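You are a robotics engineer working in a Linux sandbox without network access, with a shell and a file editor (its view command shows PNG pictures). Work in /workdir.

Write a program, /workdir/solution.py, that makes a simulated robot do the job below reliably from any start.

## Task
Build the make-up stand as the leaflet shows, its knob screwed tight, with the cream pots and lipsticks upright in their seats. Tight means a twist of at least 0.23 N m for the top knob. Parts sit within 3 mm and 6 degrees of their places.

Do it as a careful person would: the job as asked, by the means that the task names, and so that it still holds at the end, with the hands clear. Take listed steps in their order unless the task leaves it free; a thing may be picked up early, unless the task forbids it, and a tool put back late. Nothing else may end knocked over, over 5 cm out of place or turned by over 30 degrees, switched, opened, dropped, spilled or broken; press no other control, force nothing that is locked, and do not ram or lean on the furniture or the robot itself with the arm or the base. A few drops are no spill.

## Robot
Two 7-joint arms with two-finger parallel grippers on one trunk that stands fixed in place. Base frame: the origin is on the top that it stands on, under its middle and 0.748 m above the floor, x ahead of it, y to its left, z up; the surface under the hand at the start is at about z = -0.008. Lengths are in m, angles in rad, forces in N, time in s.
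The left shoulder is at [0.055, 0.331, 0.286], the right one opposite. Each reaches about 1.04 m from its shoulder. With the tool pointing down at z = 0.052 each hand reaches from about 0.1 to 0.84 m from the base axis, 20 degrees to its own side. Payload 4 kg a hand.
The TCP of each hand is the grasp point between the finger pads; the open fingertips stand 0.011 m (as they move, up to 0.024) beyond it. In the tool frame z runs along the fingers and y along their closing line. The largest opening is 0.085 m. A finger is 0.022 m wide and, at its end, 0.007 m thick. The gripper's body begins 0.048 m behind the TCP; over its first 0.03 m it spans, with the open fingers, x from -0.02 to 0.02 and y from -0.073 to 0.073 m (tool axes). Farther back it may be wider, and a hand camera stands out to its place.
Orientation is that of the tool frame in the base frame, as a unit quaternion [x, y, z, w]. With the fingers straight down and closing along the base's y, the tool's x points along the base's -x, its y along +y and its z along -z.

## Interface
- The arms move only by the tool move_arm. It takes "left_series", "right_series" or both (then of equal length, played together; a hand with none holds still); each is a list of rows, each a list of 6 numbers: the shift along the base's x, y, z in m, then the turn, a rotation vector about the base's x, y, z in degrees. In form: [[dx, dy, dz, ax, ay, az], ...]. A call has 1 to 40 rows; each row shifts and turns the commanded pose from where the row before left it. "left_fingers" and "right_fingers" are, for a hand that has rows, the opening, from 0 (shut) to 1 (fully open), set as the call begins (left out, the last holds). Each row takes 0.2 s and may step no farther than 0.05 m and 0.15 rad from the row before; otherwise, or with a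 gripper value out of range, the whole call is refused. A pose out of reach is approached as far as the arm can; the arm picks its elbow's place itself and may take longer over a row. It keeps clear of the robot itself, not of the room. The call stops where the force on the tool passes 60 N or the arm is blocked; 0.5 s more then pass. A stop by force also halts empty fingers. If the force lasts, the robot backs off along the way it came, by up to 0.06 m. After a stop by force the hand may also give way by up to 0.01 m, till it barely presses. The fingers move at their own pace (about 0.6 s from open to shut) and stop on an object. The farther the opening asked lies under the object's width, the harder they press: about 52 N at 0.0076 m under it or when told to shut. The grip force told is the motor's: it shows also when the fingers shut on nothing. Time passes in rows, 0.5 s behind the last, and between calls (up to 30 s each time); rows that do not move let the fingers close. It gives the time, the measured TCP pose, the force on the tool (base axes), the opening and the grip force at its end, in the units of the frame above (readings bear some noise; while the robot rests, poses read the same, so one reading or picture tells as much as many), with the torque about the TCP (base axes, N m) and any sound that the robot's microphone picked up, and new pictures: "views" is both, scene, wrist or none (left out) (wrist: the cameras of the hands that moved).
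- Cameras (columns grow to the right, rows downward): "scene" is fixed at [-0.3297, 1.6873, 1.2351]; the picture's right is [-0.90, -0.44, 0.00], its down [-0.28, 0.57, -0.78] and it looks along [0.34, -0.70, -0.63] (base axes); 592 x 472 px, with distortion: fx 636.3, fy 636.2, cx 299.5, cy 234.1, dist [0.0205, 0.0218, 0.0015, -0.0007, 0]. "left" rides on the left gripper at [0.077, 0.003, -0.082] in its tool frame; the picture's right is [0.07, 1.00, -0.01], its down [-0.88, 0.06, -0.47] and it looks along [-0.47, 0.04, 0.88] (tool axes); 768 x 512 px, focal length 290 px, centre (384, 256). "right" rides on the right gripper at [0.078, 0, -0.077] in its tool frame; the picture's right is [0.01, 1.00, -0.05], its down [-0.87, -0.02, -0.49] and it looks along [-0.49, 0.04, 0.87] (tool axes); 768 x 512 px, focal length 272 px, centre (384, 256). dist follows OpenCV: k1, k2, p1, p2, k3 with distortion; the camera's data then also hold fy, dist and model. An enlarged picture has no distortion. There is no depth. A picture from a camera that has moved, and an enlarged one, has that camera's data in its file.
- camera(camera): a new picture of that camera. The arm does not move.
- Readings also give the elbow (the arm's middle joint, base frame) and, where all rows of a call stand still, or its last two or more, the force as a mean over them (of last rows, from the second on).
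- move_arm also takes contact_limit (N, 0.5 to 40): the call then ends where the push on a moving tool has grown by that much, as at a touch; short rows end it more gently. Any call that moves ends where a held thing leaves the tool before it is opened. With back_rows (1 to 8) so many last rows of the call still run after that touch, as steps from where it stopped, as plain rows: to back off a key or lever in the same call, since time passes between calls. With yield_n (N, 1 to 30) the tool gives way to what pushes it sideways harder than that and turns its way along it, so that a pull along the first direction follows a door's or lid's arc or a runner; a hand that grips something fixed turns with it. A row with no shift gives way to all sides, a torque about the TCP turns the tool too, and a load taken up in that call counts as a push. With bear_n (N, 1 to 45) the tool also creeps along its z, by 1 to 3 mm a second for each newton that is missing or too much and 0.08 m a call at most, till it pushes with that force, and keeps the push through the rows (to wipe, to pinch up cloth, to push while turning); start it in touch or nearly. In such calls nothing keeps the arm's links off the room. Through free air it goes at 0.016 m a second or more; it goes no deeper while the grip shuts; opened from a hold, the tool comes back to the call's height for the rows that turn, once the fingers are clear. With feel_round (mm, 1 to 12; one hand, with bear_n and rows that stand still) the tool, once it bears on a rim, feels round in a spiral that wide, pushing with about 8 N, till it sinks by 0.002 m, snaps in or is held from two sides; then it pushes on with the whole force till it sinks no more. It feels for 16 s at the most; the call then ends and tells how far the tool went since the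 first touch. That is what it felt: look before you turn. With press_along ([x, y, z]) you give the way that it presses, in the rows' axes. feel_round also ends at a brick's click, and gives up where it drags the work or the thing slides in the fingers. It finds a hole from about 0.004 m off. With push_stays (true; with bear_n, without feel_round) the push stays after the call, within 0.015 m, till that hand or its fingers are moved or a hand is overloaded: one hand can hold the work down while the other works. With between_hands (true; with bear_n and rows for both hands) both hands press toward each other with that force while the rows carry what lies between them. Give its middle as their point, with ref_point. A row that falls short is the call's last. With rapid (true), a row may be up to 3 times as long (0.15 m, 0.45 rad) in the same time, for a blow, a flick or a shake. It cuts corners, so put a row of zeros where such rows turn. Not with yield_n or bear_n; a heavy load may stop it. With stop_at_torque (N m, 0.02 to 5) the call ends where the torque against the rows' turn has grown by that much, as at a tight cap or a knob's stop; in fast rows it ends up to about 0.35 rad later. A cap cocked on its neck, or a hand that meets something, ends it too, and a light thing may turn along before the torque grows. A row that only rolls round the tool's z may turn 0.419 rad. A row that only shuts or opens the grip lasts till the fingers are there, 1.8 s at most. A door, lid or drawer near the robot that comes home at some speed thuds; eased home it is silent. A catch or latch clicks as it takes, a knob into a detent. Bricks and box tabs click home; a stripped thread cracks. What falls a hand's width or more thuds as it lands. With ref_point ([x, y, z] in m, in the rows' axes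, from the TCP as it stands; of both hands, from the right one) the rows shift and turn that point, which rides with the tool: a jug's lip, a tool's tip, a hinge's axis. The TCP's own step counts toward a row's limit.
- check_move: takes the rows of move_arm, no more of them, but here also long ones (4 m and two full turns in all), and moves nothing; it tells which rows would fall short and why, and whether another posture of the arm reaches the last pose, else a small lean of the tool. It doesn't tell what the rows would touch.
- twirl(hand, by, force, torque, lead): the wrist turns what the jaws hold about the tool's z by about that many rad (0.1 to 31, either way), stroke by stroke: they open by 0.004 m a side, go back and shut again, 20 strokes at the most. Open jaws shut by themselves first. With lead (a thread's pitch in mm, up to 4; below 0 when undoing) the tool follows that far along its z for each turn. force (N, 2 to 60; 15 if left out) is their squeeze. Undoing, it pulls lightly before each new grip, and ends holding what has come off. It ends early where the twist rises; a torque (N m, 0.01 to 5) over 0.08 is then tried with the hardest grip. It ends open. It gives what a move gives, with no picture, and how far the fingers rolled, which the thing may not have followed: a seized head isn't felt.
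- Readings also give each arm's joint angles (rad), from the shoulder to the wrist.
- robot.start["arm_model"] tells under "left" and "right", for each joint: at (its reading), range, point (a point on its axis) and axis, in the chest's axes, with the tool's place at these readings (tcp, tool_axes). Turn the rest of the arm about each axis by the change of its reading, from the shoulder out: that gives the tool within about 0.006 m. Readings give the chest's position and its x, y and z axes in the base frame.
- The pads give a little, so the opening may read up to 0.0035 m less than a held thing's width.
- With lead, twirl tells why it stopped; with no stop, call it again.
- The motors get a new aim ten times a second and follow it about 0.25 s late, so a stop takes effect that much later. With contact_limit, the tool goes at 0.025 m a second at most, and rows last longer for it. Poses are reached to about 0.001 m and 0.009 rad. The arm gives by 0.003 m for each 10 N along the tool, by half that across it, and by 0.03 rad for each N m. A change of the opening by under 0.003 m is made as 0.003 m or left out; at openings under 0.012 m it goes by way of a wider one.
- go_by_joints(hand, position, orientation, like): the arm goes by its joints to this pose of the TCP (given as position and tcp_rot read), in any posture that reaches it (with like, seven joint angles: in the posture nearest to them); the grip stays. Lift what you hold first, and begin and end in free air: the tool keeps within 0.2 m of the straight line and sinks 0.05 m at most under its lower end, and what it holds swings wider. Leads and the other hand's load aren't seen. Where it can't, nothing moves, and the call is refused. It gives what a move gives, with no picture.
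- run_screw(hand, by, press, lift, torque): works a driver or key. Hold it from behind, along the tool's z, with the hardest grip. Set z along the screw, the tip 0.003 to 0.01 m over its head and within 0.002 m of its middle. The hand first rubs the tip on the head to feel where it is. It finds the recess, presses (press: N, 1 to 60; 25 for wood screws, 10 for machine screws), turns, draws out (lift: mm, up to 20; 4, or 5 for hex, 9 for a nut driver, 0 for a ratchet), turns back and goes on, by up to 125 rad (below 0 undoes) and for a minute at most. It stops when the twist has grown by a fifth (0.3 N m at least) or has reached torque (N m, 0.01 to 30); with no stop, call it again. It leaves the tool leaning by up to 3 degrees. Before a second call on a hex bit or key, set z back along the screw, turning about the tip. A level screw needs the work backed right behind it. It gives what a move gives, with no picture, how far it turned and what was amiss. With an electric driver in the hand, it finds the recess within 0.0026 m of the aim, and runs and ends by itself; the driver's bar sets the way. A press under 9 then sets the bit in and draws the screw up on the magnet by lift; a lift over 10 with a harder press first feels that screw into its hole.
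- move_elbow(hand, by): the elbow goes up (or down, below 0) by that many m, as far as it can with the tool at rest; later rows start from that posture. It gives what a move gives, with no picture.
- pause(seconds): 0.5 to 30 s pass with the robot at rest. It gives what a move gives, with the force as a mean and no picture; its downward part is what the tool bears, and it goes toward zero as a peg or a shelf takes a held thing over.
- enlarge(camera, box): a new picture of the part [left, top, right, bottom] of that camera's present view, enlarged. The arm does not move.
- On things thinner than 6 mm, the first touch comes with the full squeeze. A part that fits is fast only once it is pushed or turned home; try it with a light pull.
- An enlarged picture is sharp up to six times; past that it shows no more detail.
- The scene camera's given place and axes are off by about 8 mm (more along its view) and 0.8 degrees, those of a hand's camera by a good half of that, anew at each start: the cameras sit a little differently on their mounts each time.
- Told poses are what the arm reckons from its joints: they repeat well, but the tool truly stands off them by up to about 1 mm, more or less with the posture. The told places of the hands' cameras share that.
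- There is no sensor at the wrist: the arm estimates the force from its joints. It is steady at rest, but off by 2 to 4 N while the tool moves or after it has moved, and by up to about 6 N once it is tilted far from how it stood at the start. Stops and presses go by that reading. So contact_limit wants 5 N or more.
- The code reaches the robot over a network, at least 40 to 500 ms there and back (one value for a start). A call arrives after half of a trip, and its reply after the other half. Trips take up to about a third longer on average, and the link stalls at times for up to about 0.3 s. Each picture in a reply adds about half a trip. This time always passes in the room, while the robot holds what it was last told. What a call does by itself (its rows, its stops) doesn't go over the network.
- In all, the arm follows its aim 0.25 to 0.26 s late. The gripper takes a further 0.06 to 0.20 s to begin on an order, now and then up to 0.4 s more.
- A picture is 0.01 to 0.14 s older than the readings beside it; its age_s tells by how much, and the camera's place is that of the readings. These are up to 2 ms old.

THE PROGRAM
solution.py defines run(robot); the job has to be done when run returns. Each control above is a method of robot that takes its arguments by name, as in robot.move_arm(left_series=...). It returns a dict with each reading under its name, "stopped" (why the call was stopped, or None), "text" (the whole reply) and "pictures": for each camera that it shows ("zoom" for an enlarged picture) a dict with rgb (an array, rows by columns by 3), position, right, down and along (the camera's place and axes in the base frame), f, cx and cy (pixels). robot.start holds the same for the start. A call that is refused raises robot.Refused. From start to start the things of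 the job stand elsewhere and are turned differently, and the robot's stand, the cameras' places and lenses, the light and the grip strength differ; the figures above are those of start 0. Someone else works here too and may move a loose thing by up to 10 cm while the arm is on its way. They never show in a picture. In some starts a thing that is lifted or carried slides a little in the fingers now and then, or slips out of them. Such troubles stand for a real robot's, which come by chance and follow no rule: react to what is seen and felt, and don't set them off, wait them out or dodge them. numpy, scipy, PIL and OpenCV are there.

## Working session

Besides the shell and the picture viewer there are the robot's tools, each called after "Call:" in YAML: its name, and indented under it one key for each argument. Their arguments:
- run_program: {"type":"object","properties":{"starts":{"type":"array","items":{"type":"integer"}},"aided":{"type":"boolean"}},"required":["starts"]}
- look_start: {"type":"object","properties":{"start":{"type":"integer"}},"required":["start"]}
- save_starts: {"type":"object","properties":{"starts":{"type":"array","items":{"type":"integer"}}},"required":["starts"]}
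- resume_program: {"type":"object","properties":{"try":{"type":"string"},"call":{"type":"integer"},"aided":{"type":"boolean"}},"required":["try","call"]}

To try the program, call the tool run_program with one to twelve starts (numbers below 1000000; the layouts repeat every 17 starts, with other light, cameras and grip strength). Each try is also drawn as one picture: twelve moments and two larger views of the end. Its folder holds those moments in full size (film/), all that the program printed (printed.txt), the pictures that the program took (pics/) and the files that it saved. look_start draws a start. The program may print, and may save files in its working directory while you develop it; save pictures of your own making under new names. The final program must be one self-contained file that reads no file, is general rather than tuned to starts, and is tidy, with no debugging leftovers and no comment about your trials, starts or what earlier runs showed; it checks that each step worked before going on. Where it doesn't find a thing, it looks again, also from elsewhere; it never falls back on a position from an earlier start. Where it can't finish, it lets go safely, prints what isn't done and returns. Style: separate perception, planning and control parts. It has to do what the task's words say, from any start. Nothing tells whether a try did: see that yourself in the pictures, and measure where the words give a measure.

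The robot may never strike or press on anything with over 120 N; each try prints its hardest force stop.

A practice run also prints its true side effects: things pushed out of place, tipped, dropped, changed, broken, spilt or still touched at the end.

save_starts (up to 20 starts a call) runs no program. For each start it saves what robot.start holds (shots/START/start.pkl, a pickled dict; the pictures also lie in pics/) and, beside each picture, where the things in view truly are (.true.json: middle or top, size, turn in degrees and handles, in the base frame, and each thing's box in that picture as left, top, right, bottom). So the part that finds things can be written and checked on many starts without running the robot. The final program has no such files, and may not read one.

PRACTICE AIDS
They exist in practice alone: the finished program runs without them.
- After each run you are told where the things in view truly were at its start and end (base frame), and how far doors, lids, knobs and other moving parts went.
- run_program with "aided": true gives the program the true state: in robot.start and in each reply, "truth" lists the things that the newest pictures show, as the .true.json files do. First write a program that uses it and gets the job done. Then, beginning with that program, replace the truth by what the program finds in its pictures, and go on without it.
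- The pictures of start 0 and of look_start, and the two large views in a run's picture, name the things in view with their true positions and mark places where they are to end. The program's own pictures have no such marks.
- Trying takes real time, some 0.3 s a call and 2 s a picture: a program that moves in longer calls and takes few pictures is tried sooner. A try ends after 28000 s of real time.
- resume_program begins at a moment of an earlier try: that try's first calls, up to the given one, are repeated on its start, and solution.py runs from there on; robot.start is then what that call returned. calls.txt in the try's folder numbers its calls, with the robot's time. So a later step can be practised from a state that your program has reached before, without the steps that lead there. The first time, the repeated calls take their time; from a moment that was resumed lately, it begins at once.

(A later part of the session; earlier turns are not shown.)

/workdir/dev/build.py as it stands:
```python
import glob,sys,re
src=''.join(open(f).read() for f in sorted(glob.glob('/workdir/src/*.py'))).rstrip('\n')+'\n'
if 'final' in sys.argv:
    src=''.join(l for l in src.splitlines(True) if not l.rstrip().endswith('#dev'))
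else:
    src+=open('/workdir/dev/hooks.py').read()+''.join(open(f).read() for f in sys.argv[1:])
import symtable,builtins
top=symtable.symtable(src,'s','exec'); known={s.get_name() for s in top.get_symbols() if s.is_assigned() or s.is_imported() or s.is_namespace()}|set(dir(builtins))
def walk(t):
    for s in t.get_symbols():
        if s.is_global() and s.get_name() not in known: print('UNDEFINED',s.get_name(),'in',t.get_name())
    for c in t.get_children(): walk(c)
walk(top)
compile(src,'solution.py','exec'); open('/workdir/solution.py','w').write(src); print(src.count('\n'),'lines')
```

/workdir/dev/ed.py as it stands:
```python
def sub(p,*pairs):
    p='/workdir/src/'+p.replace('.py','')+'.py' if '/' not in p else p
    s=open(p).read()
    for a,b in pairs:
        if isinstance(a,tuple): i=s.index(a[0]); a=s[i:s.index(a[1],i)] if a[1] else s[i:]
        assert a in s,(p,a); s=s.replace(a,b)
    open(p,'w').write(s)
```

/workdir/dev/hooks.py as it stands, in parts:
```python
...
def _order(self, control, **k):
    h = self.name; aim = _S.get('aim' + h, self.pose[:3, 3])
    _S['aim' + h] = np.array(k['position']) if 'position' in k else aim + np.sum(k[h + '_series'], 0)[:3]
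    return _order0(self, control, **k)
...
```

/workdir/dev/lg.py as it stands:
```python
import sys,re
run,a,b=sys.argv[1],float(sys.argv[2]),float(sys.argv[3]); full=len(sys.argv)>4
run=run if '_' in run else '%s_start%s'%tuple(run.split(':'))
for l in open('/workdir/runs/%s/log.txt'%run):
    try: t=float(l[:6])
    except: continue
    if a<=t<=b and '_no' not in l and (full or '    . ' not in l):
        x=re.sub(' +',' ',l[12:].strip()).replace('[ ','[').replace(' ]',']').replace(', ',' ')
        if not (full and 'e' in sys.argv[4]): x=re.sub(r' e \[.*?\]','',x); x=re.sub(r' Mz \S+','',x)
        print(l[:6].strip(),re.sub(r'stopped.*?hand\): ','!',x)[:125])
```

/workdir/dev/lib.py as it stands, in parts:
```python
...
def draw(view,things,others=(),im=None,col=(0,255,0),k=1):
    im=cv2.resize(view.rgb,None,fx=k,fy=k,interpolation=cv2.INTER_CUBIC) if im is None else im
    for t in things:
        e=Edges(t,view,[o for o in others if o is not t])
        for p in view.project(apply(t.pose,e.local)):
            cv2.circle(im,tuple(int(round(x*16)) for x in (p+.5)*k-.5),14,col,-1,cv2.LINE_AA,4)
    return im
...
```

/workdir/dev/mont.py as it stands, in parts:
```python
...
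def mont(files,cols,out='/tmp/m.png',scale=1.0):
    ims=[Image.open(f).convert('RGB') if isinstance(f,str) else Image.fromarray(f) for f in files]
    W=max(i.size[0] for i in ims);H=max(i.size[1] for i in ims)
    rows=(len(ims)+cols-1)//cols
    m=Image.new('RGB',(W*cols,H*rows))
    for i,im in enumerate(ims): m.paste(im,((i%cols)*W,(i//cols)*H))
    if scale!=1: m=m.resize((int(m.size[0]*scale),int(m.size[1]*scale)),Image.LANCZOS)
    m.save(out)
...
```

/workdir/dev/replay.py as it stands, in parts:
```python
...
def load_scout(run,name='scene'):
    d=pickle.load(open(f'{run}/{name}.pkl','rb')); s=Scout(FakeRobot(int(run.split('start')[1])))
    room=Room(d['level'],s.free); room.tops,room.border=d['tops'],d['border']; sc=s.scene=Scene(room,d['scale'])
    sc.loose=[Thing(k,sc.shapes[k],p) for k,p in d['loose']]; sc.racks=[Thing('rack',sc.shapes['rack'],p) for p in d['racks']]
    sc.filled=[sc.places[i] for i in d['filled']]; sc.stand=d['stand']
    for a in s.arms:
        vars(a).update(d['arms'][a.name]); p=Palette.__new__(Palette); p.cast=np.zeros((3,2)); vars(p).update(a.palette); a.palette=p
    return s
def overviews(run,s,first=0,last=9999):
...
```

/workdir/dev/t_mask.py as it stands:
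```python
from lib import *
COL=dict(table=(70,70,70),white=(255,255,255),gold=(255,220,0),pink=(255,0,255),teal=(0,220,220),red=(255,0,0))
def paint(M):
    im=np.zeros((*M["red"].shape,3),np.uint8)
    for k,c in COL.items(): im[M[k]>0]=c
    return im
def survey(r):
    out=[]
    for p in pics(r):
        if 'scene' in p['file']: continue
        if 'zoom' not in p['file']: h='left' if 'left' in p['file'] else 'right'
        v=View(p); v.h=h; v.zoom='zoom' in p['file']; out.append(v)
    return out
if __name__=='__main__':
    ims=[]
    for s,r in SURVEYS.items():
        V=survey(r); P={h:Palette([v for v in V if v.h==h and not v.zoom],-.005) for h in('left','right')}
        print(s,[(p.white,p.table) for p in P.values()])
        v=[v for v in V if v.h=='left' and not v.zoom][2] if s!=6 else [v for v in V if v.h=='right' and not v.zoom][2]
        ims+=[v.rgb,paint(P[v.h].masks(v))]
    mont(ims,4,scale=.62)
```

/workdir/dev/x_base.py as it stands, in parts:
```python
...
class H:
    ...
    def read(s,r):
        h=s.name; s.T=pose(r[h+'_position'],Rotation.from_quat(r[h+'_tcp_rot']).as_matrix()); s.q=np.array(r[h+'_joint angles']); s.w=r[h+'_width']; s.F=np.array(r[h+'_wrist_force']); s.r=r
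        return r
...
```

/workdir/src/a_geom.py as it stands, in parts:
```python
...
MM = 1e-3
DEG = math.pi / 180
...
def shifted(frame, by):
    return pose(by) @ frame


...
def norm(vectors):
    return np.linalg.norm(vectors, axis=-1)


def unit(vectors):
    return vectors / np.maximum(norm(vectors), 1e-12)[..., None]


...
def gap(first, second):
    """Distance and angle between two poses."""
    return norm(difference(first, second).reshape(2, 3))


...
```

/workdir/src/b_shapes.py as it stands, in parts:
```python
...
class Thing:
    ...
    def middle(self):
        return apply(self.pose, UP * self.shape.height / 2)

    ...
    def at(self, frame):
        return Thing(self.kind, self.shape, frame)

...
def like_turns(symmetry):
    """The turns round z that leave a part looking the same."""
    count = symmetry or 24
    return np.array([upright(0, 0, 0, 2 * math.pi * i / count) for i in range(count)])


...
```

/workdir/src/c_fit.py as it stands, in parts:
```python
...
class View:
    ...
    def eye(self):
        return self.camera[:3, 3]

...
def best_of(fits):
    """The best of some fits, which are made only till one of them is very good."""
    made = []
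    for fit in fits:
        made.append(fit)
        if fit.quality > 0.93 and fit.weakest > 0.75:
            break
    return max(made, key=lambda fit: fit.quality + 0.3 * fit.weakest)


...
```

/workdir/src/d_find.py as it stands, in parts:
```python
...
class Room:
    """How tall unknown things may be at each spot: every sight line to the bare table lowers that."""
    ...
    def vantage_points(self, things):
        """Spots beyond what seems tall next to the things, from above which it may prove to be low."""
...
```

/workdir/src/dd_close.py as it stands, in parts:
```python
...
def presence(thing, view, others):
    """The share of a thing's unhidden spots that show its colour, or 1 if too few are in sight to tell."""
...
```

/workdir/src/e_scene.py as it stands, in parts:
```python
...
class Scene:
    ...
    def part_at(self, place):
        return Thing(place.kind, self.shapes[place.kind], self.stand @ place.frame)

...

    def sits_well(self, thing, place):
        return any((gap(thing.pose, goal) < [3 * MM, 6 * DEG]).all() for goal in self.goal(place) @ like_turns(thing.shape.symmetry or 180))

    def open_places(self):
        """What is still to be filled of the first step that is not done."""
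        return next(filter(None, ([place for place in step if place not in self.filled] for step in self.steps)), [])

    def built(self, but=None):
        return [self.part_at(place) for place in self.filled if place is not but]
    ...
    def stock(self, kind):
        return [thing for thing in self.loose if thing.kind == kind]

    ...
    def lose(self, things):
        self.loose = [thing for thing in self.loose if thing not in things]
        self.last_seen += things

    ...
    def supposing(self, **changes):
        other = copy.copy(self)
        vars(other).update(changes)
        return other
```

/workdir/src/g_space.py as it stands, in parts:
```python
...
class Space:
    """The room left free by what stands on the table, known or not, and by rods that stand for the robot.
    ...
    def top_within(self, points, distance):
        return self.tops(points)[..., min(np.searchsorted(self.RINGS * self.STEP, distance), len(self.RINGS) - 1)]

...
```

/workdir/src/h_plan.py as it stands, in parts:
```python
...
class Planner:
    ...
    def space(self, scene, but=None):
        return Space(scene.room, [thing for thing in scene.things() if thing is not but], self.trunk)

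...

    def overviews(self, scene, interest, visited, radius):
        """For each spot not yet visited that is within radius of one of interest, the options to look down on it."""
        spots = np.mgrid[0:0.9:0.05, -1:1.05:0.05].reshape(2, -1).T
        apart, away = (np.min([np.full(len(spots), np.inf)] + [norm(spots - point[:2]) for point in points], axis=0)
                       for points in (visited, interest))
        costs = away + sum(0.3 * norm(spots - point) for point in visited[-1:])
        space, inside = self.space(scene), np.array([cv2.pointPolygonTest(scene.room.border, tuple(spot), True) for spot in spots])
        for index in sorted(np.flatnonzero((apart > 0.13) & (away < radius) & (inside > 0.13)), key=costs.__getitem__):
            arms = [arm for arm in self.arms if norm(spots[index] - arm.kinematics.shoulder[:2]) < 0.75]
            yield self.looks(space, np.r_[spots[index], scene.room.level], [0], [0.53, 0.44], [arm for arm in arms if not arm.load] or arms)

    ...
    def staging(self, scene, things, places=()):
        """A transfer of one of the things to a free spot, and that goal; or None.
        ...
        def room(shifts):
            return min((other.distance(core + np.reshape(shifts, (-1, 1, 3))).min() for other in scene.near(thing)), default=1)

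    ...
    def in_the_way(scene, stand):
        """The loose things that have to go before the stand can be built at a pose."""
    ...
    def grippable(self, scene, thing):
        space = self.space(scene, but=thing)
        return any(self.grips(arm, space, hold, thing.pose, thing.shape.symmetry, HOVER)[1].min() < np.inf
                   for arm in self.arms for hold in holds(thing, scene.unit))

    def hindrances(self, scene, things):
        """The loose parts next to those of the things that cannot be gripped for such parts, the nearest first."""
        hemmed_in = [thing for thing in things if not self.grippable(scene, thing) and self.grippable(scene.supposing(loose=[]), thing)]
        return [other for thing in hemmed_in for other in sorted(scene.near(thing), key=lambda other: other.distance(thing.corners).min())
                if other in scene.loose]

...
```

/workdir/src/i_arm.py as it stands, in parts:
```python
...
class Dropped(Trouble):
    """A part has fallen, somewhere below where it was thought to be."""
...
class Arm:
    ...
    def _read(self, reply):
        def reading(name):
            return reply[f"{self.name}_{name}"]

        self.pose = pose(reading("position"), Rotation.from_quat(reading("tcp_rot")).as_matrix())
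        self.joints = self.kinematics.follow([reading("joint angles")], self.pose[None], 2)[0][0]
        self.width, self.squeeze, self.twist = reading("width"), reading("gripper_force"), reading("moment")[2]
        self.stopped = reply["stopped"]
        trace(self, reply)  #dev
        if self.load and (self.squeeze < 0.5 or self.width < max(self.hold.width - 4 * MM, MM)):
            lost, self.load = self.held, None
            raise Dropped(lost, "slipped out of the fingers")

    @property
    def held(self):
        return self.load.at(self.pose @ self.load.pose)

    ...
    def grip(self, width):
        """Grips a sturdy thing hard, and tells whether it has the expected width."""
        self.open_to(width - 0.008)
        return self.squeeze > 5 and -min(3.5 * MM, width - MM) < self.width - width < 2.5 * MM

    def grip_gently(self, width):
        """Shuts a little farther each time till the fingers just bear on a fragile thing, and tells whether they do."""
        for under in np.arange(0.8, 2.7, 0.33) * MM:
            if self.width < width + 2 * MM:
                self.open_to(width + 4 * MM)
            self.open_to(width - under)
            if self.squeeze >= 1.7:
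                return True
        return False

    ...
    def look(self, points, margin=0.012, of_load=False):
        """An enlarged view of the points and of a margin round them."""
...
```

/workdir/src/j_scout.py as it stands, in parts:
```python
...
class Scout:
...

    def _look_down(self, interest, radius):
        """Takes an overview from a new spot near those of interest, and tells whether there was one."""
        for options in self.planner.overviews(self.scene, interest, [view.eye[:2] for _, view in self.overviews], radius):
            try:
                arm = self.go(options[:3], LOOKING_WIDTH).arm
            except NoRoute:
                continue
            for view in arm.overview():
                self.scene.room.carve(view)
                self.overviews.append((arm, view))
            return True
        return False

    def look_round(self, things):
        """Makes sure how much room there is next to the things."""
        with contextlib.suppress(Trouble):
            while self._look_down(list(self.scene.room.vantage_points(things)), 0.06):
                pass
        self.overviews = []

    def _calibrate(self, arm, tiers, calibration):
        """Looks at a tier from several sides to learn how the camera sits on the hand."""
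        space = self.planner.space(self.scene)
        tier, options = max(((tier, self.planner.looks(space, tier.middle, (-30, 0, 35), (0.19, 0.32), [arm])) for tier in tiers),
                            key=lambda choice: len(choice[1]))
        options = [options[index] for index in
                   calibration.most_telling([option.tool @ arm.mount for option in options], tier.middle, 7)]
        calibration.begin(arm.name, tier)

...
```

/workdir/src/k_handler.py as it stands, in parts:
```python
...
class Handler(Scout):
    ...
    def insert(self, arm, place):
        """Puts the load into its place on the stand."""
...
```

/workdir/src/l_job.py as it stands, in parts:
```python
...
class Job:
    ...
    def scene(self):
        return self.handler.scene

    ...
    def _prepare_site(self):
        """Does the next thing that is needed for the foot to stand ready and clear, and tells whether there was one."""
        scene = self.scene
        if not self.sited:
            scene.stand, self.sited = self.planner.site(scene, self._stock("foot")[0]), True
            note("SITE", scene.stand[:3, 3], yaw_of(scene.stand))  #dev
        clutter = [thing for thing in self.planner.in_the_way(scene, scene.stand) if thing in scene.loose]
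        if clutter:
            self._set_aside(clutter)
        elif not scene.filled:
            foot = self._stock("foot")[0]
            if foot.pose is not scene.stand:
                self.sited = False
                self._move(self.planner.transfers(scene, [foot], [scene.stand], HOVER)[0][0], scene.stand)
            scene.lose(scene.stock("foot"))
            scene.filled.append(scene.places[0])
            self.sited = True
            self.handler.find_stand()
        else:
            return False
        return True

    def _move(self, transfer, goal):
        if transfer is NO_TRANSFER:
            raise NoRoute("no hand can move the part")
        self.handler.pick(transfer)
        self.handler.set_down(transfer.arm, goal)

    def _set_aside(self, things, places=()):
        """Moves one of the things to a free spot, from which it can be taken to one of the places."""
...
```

View /tmp/m.png

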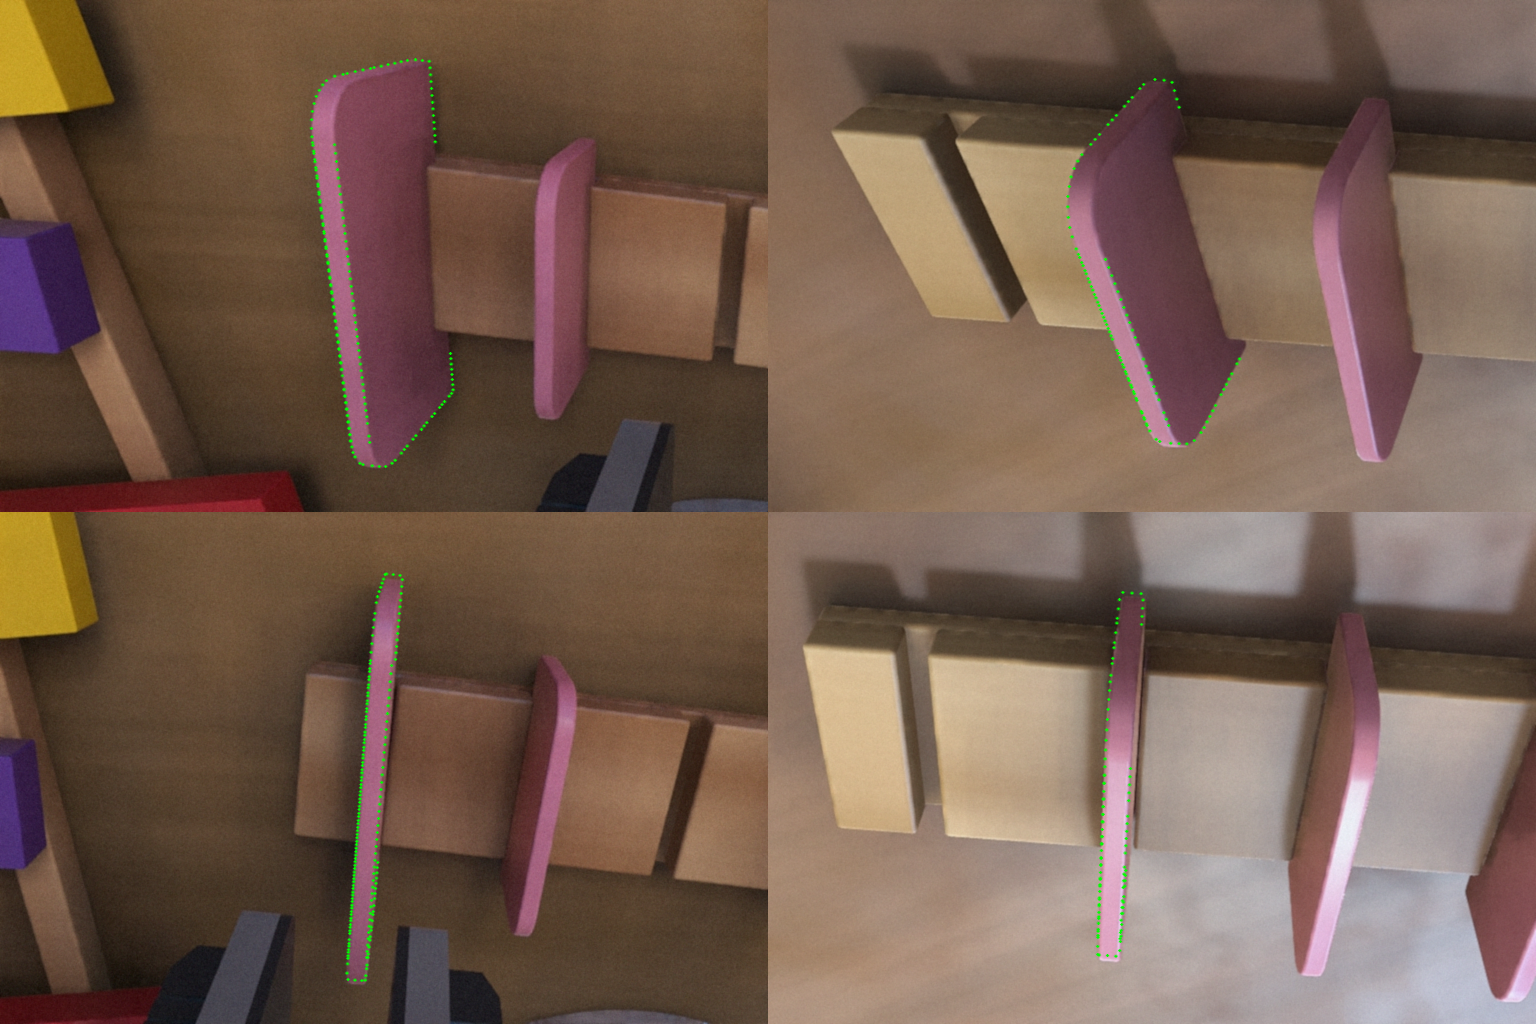

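```bash
cd /workdir; python dev/lg.py 031:26 788 795 f;  python dev/lg.py 031:26 935 944 f; python dev/lg.py 031:26 990 1002 f; python dev/lg.py 031:26 1050 1059 f;  python dev/lg.py 031:26 1118 1150 f | head -14; python dev/lg.py 031:26 1500 1570 | grep -v FIT; python dev/lg.py 031:25 1200 1320 | grep -v FIT; grep -n best_of src/*
```

```text
789.0 . l [213.1 -301.3 53.4] F [1.1 1.1 0.1] w 14.1 g 0.1
791.1 . l [213.3 -301.9 38.] F [-1.5 1.3 -0.2] w 14.1 g 0.2
792.5 . l [213.4 -302.2 38.4] F [0.3 0.3 0.2] w 3.5 g 41.3
794.0 . l [213.1 -302.8 78.6] F [-0.6 0.3 -2.6] w 0.0 g 36.9 !the held thing left the tool; the commanded p
794.0 TROUBLE the short divider slipped out of the fingers
936.2 . l [313.5 380.5 37.8] F [-1.1 1.3 1.7] w 14.1 g 0.0
937.4 . l [313.6 380.4 37.6] F [-0.8 0.8 1.3] w 3.5 g 41.9
938.8 . l [313.5 380.3 77.6] F [0.7 0.6 -1.1] w 3.5 g 41.7
938.8 INSERT left short divider 15
941.7 . l [313.4 380.9 236.6] F [-0.3 0.1 0.0] w 3.5 g 41.5
943.9 . l [367.9 272. 243.5] F [-1.1 2.5 0.0] w 0.0 g 36.7 !the held thing left the tool; the commanded pose is no heard: thud
943.9 TROUBLE the short divider slipped out of the fingers
991.3 . l [540.3 259.6 21.2] F [1.0 1.7 1.5] w 40.0 g 0.0
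992.3 . l [540.5 259.7 15.6] F [-0.5 2.5 0.0] w 40.0 g 0.0
994.0 . l [540.7 259.7 16.] F [-0.4 2.7 0.1] w 31.7 g 45.4
995.4 . l [540.7 259.8 56.1] F [-0.8 0.8 -2.5] w 31.7 g 44.4
995.4 SET DOWN left short divider [0.506 0.36 -0.008]
997.8 . l [540.2 259.4 216.5] F [0.3 0.5 -0.3] w 31.7 g 44.7
999.4 . l [490.2 362.9 245.9] F [-0.2 2.3 -0.8] w 31.7 g 45.0
1001.5 . l [490.1 362.5 97.7] F [0.7 1.2 0.1] w 23.5 g 0.0 !the held thing left the tool; the commanded p
1001.5 TROUBLE the short divider slipped out of the fingers
1050.8 . l [524.3 343.8 22.3] F [0.4 -1.8 2.4] w 39.6 g 0.0
1052.0 . l [525.3 344.5 15.8] F [0.7 -0.9 1.3] w 39.6 g 0.0
1053.8 . l [525.6 344. 17.3] F [0.4 -0.3 3.7] w 31.2 g 44.2
1055.3 . l [525.1 343.8 56.6] F [0.6 0.7 -1.1] w 31.2 g 43.2
1055.3 SET DOWN left short divider [0.4 -0.164 0.017]
1058.3 . l [525.3 344.1 304.1] F [-0.2 -0.5 0.2] w 24.0 g 0.1 !the held thing left the tool; the commanded heard: thud
1058.3 TROUBLE the short divider slipped out of the fingers
1118.6 . r [230.4 268.5 21.] F [-0.9 1.2 1.3] w 40.0 g 0.0
1119.6 . r [231.2 269.9 15.7] F [-0.3 1.5 1.8] w 40.0 g 0.1
1121.5 . r [231.2 269.7 15.7] F [-0.3 1.5 1.9] w 31.9 g 44.7
1122.8 . r [231.5 270.1 55.1] F [-2.5 -0.1 -0.5] w 31.9 g 44.7
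1122.8 SET DOWN right short divider [0.446 -0.09 0.017]
1125.0 . r [231.8 269.7 216.3] F [-1.1 0.9 -0.4] w 31.9 g 45.2
1137.1 . r [429.5 -113.5 416.4] F [-0.4 0.4 -1.8] w 31.9 g 45.2
1141.2 . r [429.9 -113.8 97.7] F [-2.1 0.7 -1.4] w 31.9 g 44.7
1141.2 FIT 140 held short divider q 0.92 w 0.59 n 143 [-0.7 0.8 -0.9 -0.4 0.2 0.1]
1141.2 FIT 141 slid short divider q 0.85 w 0.49 n 125 [-0.6 -1.5 -1.5 9.1 0.1 0.1]
1143.0 . r [429.5 -114.5 49.8] F [0.4 0.1 -0.9] w 31.9 g 44.6
1143.9 . r [430.8 -115. 42.] F [-0.7 0.4 1.2] w 31.9 g 44.6
1145.3 . r [429.9 -114.8 27.9] F [-3.0 -0.2 1.8] w 31.9 g 45.1
1145.3 FIT 142 held short divider q 0.94 w 0.69 n 144 [0.1 0. 0. 0.1 0. 0.2]
1500.2 INSERT left lipstick 18
1511.0 DOWN lipstick 0 0 off [0.1 0.2 -0.1 0.3 0.2 -0.1]
1513.8 LEFT lipstick off [-0. -0.3 -0.2 0.2 0.4 0.2]
1513.8 PICK left lipstick [0.267 -0.079 0.024] cost 0.3 lean 0
1527.8 INSERT left lipstick 19
1534.0 SLID
1539.1 DOWN lipstick 0 0 off [-0.1 0.6 -0.8 -0.2 -0.3 -0.1]
1541.7 LEFT lipstick off [-0.1 0.3 0.7 0.8 0.1 -0.2]
1541.7 PICK left lipstick [0.19 0.176 0.024] cost 0.7 lean 30
1555.4 INSERT left lipstick 17
1565.7 DOWN lipstick 0 0 off [-0.1 0.7 0.2 -0.2 0.4 -0.2]
1568.9 LEFT lipstick off [-0.2 -0.3 -0. -0.8 0.2 0.]
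1568.9 TROUBLE no hand has room to move the lipstick
1568.9 TROUBLE no hand has room to move the lipstick
1568.9 TROUBLE no hand has room to move the lipstick
1568.9 TROUBLE no hand has room to move the lipstick
1568.9 TROUBLE no hand has room to move the lipstick
1568.9 TROUBLE no hand has room to move the lipstick
1568.9 TROUBLE no hand has room to move the lipstick
1209.8 INSERT left lipstick 17
1219.2 DOWN lipstick 0 0 off [0.3 -0.5 -0.1 0.1 -0. 0.1]
1221.7 LEFT lipstick off [0.2 -0.1 -1.4 -0.4 0. -0.1]
1221.7 PICK left lipstick [0.211 0.477 0.027] cost 0.9 lean 20
1238.5 INSERT left lipstick 18
1248.2 DOWN lipstick 0 0 off [-0.7 0.4 -0.4 0.1 -0.1 -0.]
1250.7 LEFT lipstick off [-0.4 0.5 -0.4 -0.1 0.1 -0.]
1250.7 PICK left lipstick [0.155 0.409 0.027] cost 0.9 lean 40
1262.9 INSERT left lipstick 19
1274.6 DOWN lipstick 0 0 off [-0.3 -0.6 -0.8 0.2 0.2 -0.2]
1277.1 LEFT lipstick off [-0.1 1.4 -0.4 1.5 0.1 -0.1]
1277.1 TROUBLE no hand has room to move the lipstick
1277.1 TROUBLE no hand has room to move the lipstick
1277.1 TROUBLE no hand has room to move the lipstick
1277.1 TROUBLE no hand has room to move the lipstick
1277.1 TROUBLE no hand has room to move the lipstick
1277.1 PICK left lipstick [0.564 0.439 0.027] cost 2.9 lean 20
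1297.0 INSERT left lipstick 20
1308.5 DOWN lipstick 0 0 off [-0.7 0.8 0.2 1.1 1.2 0.1]
1310.9 LEFT lipstick off [-0.1 0.1 0.1 -0.5 -0.7 -0.1]
1317.0 END True
src/c_fit.py:188:def best_of(fits):
src/dd_close.py:35:    fit = best_of(Fit(start, views, doubt, others, spacing=fine_spacing(thing)) for start in starts)
```

```bash
cd /workdir/dev; cat > tmp.py <<'EOF'
from replay import *
I=[]
for r,n in ((25,'trouble6'),(26,'trouble5')):
    run='/workdir/runs/031_start%d'%r; s=load_scout(run,n); sc=s.scene; P=s.planner
    t=sc.stock('lipstick')[0]; pl=sc.open_places(); print(t.middle,P.grippable(sc,t),[P.grippable(sc,sc.part_at(p)) for p in pl],[sc.part_at(p).middle for p in pl],sc.stand[:3,3])
    sp=P.space(sc); H=sp.maps[...,0]*1e-4-sc.room.level
    c=((t.middle[:2]-Room.CORNER)/Space.STEP).astype(int); W=H[c[0]-80:c[0]+80,c[1]-120:c[1]+120][::-1,::-1]
    I.append(cv2.resize(cv2.applyColorMap(np.uint8(np.sqrt(np.clip(W/.4,0,1))*255),cv2.COLORMAP_TURBO)[...,::-1],(768,512),interpolation=0))
    V=overviews(run,s); v=min(V[::2],key=lambda v:norm(v.eye[:2]-t.middle[:2])); I.append(draw(v,[t])); print([x.eye.round(2) for x in V[::2]])
mont(I,2,scale=.9)
EOF
python tmp.py; sed -n '/^class Room/,$p' ../src/d_find.py
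```

```text
[0.564 0.439 0.027] False [True] [array([0.455, 0.372, 0.148])] [ 0.413  0.387 -0.006]
[array([-0.02,  0.81,  0.52]), array([0.29, 0.02, 0.52]), array([0.2 , 0.4 , 0.44]), array([0.3 , 0.5 , 0.44]), array([0.35, 0.35, 0.44]), array([0.25, 0.25, 0.43]), array([0.1 , 0.3 , 0.52]), array([0.1 , 0.5 , 0.43]), array([0.2 , 0.6 , 0.43]), array([0.45, 0.45, 0.44]), array([0.4 , 0.6 , 0.43]), array([0.3 , 0.8 , 0.52]), array([0.5 , 0.75, 0.52]), array([0.45, 0.15, 0.43])]
[-0.04  -0.118  0.024] False [True] [array([0.373, 0.109, 0.143])] [ 0.33   0.121 -0.009]
[array([0.36, 0.63, 0.52]), array([0.3 , 0.05, 0.52]), array([ 0.4 , -0.05,  0.43]), array([ 0.15, -0.1 ,  0.52]), array([ 0.2 , -0.25,  0.43]), array([ 0.35, -0.3 ,  0.43]), array([0.15, 0.1 , 0.52]), array([0.3 , 0.3 , 0.43]), array([0.45, 0.3 , 0.43]), array([0.4 , 0.65, 0.51]), array([ 0.2 , -0.3 ,  0.43]), array([ 0.3 , -0.4 ,  0.52]), array([0.3 , 0.4 , 0.52]), array([0.35, 0.55, 0.52]), array([0.55, 0.25, 0.43]), array([0.55, 0.25, 0.43]), array([0.6 , 0.1 , 0.51]), array([0.5 , 0.  , 0.52]), array([0.5 , 0.35, 0.43]), array([0.25, 0.5 , 0.52]), array([0.2 , 0.3 , 0.52])]
class Room:
    """How tall unknown things may be at each spot: every sight line to the bare table lowers that."""

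    CORNER, STEP, CELLS = np.array([-0.5, -1.2]), 0.004, (400, 600)
    HEIGHTS = np.r_[0:0.1:0.008, 0.104:0.361:0.016]

    def __init__(self, level, free):
        """free are places that are known not to lie behind a wall."""
        self.level, self.changes = level, 0
        self.tops = np.full(self.CELLS, self.HEIGHTS[-1], np.float32)
        self.border = cv2.convexHull(np.float32(free)[:, :2].copy())

    def carve(self, view):
        _, labels, sizes, _ = cv2.connectedComponentsWithStats(cv2.erode(view.masks["table"], np.ones((3, 3), np.uint8)))
        bare = np.uint8((labels > 0) & (sizes[labels, cv2.CC_STAT_AREA] > 2000))
        for height in self.HEIGHTS[::-1]:
            seen = view.laid_flat(bare, np.r_[self.CORNER, self.level + height], self.STEP, self.CELLS)
            self.tops[(seen > 0) & (self.tops > height)] = height
        spots = np.argwhere(cv2.morphologyEx(seen, cv2.MORPH_OPEN, np.ones((15, 15), np.uint8))) * self.STEP + self.CORNER
        spots = spots[norm(spots - view.eye[:2]) < 1.5 * view.eye[2]]
        self.border = cv2.convexHull(np.float32(np.r_[self.border[:, 0], spots]))
        self.changes += 1

    def explain(self, corners):
        """Takes a known thing out of the unknown."""
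        fill(self.tops, (corners[:, :2] - self.CORNER) / self.STEP, 0, rim=2)
        self.changes += 1

    def vantage_points(self, things):
        """Spots beyond what seems tall next to the things, from above which it may prove to be low."""
        tall = cv2.morphologyEx(np.uint8(self.heights() > 0.15), cv2.MORPH_OPEN, np.ones((2, 2), np.uint8))
        tall = np.argwhere(tall) * self.STEP + self.CORNER
        for thing in things:
            ways = tall - thing.middle[:2]
            way = ways[norm(ways).argmin()]
            if norm(way) < (0.3 if thing.kind == "foot" else 0.13):
                yield thing.middle[:2] + way + 0.18 * unit(way)

    def heights(self):
        """The heights over the table, with a wall wherever no table has been seen."""
        inside = fill(np.zeros(self.CELLS, np.uint8), (self.border[:, 0] - self.CORNER) / self.STEP, 1)
        return np.where(inside > 0, self.tops, np.float32(2))


def fill(grid, cells, value, rim=0):
    """Sets the convex hull of some cells of a grid, and a rim round it, to a value."""
    hull = cv2.convexHull(np.int32((cells[:, ::-1] * 16).round()))
    if rim:
        cv2.polylines(grid, [hull], True, value, 2 * rim + 1, shift=4)
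    return cv2.fillConvexPoly(grid, hull, value, shift=4)
```

View /tmp/m.png

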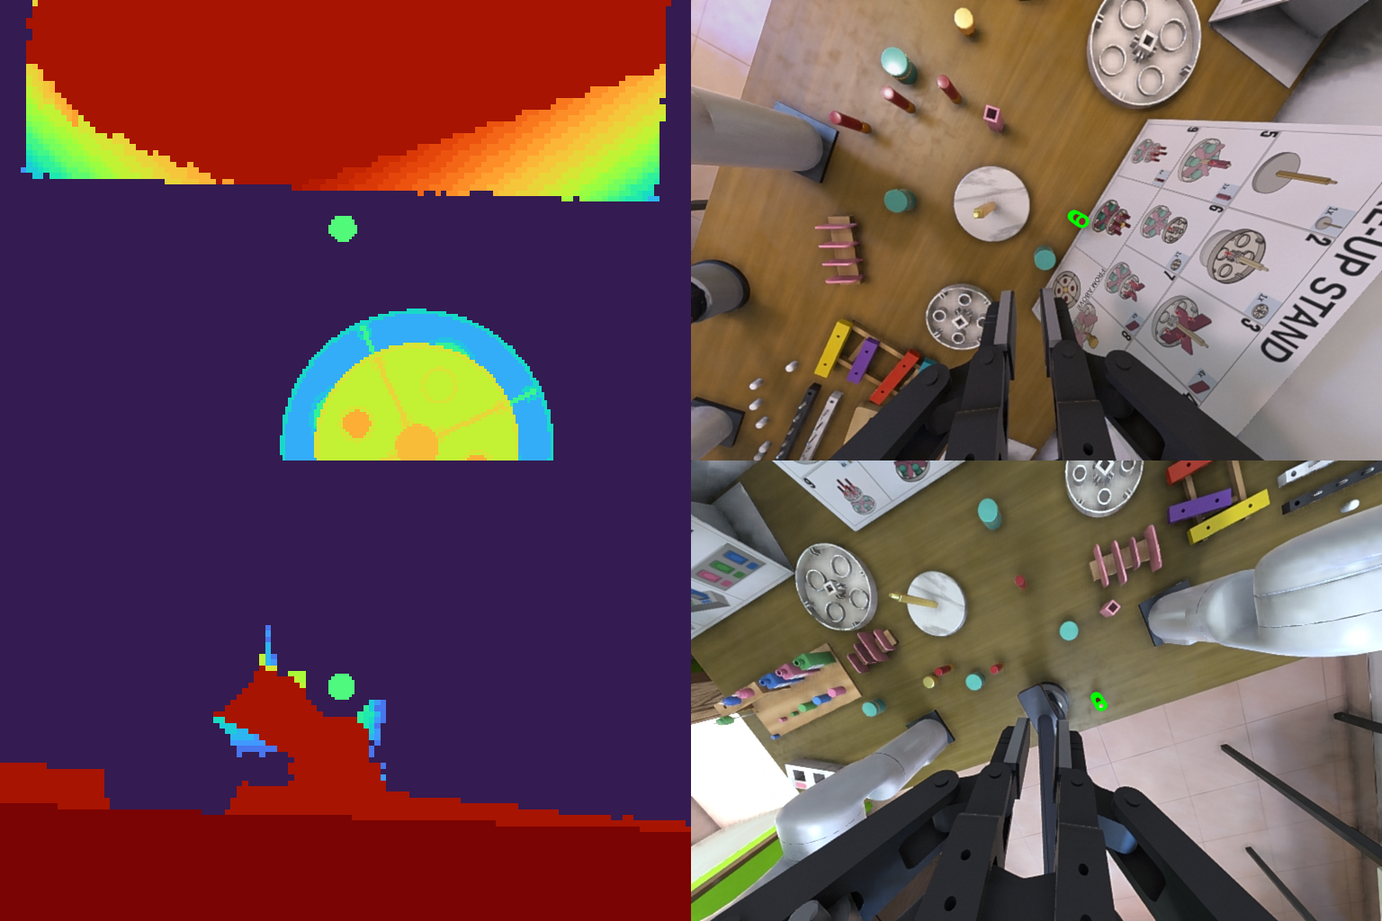

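```bash
cd /workdir; grep -h "found lipstick" runs/026_start213/log.txt runs/031_start26/log.txt runs/026_start212/log.txt runs/031_start25/log.txt | cut -c14-60 | tr '\n' ' '; cat > /tmp/e.py <<'EOF'
import sys; sys.path.insert(0,'/workdir/dev')
from ed import sub
sub('c_fit', ("key=lambda fit: fit.quality + 0.3 * fit.weakest)", "key=lambda fit: fit.support * (1 + 0.1 * fit.weakest))"))
sub('e_scene', (('    def sits_well(', '    def open_places('), '''    def sits_well(self, thing, place):
        """Whether a thing is at its place. It cannot be deeper than that, however it may seem."""
        goal = thing.at(self.goal(place))
        off = np.maximum(thing.middle - goal.middle, [-1, -1, -1.5 * MM])
        return norm(off) < 3 * MM and abs(thing.middle[2] - goal.middle[2]) < 4 * MM and \\
            any(gap(thing.pose, like)[1] < 6 * DEG for like in goal.pose @ like_turns(thing.shape.symmetry or 180))

'''))
sub('i_arm', ('''        if self.load and (self.squeeze < 0.5 or self.width < max(self.hold.width - 4 * MM, MM)):
            lost, self.load = self.held, None
            raise Dropped(lost, "slipped out of the fingers")
''','''        if self.load and self._has_lost_load():
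            lost, self.load = self.held, None
            raise Dropped(lost, "slipped out of the fingers")

    def _has_lost_load(self):
        """A gentle grip hardly shows in the readings, so the camera has the last word on that."""
        if self.width < max(self.hold.width - 4 * MM, MM):
            return True
        return self.squeeze < 0.5 and presence(self.held, self.look(self.held.corners, of_load=True), []) < 0.5
'''),
('''            if self.squeeze >= 1.7:
                return True
''','''            at_once = self.squeeze
            if at_once > 1.0:
                self._order(self.robot.pause, seconds=0.5)
                if at_once + 2 * self.squeeze > 3 * 1.4:
                    return True
'''))
sub('h_plan', ('''    def overviews(self, scene, interest, visited, radius):
        """For each spot not yet visited that is within radius of one of interest, the options to look down on it."""
        spots = np.mgrid[0:0.9:0.05, -1:1.05:0.05].reshape(2, -1).T''','''    def overviews(self, scene, interest, visited, radius, inset):
        """The options to look down on each new spot that is within radius of one of interest, and by inset within the table."""
        spots = np.mgrid[-0.2:0.9:0.05, -1:1.05:0.05].reshape(2, -1).T'''),
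("(inside > 0.13)","(inside > inset)"),
('''    def hindrances(self, scene, things):''','''    def shut_in(self, scene):
        """The loose parts that can be gripped now, but no longer when the stand has grown up to their step."""
        def at_its_step(thing):
            last = max(index for index, place in enumerate(scene.places) if place.kind == thing.kind)
            return scene.supposing(filled=scene.places[:last + 1], loose=[], stand=shifted(
                scene.stand, 5 * MM * unit((thing.middle - scene.stand[:3, 3]) * [1, 1, 0])))

        return [thing for thing in scene.loose if thing.shape.radius < 0.025 and not self.grippable(at_its_step(thing), thing)
                and self.grippable(scene, thing)]

    def hindrances(self, scene, things):'''))
sub('j_scout', ("def _look_down(self, interest, radius):","def _look_down(self, interest, radius, inset=0.13):"),
("for _, view in self.overviews], radius):","for _, view in self.overviews], radius, inset):"),
(('    def look_round(','    def _calibrate('),'''    def look_round(self, things):
        """Makes sure how much room there is next to the things, and takes more pains where it seems too little for a grip."""
        room, bare = self.scene.room, self.scene.supposing(loose=[])
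        with contextlib.suppress(Trouble):
            while self._look_down(list(room.vantage_points(things)), 0.06):
                pass
            self.overviews = []
            while len(self.overviews) < 12:
                things = [thing for thing in things if not self.planner.grippable(bare, thing)]
                if not self._look_down(list(room.vantage_points(things)), 0.35, inset=0.04):
                    break
        self.overviews = []

'''))
sub('l_job', ('''        clutter = [thing for thing in self.planner.in_the_way(scene, scene.stand) if thing in scene.loose]
        if clutter:
            self._set_aside(clutter)
''','''        clutter = [thing for thing in self.planner.in_the_way(scene, scene.stand) if thing in scene.loose]
        if clutter:
            self._set_aside(clutter)
        elif scene.filled and (move := self.planner.staging(scene, self.planner.shut_in(scene))):
            self._move(*move)
'''))
EOF
python /tmp/e.py; python - <<'EOF'
s=open('/workdir/dev/hooks.py').read()
s=s.replace("else aim + np.sum(k[h + '_series'], 0)[:3]","else aim + np.sum(k.get(h + '_series', [[0] * 3]), 0)[:3]")
open('/workdir/dev/hooks.py','w').write(s)
EOF
cd dev; cat > tmp.py <<'EOF'
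from replay import *
for run in sorted(glob.glob('/workdir/runs/031*')+glob.glob('/workdir/runs/026*')):
    try: s=load_scout(run); e=load_scout(run,'end')
    except Exception as x: print(run,x); continue
    sc=s.scene; P=s.planner; t0=time.time()
    h=[(t.kind,t.middle.round(2)) for t in sc.loose if not P.grippable(sc.supposing(loose=[]),t)]; t1=time.time()
    sc.stand=e.scene.stand; sc.lose(sc.stock('foot')); sc.filled=sc.places[:1]; sc.lose([t for t in P.in_the_way(sc,sc.stand)])
    print(run[-8:],h,[(t.kind,t.middle.round(2)) for t in P.shut_in(sc)],'%.1f %.1f'%(t1-t0,time.time()-t1))
EOF
python tmp.py
```

```text
found lipstick [ 0.266 -0.078  0.023] yaw 73 ti found lipstick [0.136 0.057 0.023] yaw 29 tilt  found lipstick [0.191 0.176 0.024] yaw -122 til found lipstick [-0.04  -0.117  0.025] yaw 145 t found lipstick [0.19  0.176 0.022] yaw 144 tilt found lipstick [-0.04  -0.118  0.024] yaw 150 t found lipstick [ 0.267 -0.079  0.024] yaw 70 ti found lipstick [0.136 0.057 0.023] yaw 98 tilt  found lipstick [0.154 0.408 0.027] yaw 149 tilt found lipstick [0.275 0.528 0.026] yaw -175 til found lipstick [0.21  0.476 0.026] yaw 162 tilt found lipstick [0.563 0.438 0.028] yaw -138 til found lipstick [0.276 0.529 0.027] yaw 52 tilt  found lipstick [0.211 0.477 0.027] yaw 96 tilt  found lipstick [0.564 0.439 0.026] yaw -180 til found lipstick [0.155 0.409 0.028] yaw 103 tilt /workdir/runs/026_start212 [Errno 2] No such file or directory: '/workdir/runs/026_start212/end.pkl'
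/workdir/runs/026_start213 [Errno 2] No such file or directory: '/workdir/runs/026_start213/end.pkl'
/workdir/runs/026_start214 [Errno 2] No such file or directory: '/workdir/runs/026_start214/end.pkl'
start215 [] [] 1.2 1.0
start216 [] [] 1.1 1.1
/workdir/runs/026_start217 [Errno 2] No such file or directory: '/workdir/runs/026_start217/end.pkl'
/workdir/runs/026_start218 [Errno 2] No such file or directory: '/workdir/runs/026_start218/end.pkl'
/workdir/runs/026_start219 [Errno 2] No such file or directory: '/workdir/runs/026_start219/end.pkl'
/workdir/runs/026_start220 [Errno 2] No such file or directory: '/workdir/runs/026_start220/end.pkl'
/workdir/runs/026_start221 [Errno 2] No such file or directory: '/workdir/runs/026_start221/end.pkl'
/workdir/runs/026_start227 [Errno 2] No such file or directory: '/workdir/runs/026_start227/end.pkl'
_start21 [] [] 1.2 1.1
_start22 [] [] 1.2 1.3
_start23 [] [] 1.4 1.0
_start24 [] [] 1.2 1.1
_start25 [] [('lipstick', array([0.56, 0.44, 0.03]))] 1.3 1.4
_start26 [('lipstick', array([-0.04, -0.12,  0.02]))] [] 1.1 1.2
```

```bash
cd /workdir; cat > /tmp/e.py <<'EOF'
import sys; sys.path.insert(0,'/workdir/dev')
from ed import sub
sub('h_plan', ('''        chosen = [near]
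        for spot in spots[np.argsort(norm((spots - near)[:, :2]) + 2 * np.maximum(awkward - 0.08, 0))]:''','''        cramped, chosen = space.top_within(spots, 0.08) > level + 0.1, [near]
        for spot in spots[np.argsort(norm((spots - near)[:, :2]) + 2 * np.maximum(awkward - 0.08, 0) + 0.3 * cramped)]:'''))
EOF
python /tmp/e.py; python dev/build.py dev/x_job.py
```

```text
2801 lines
```

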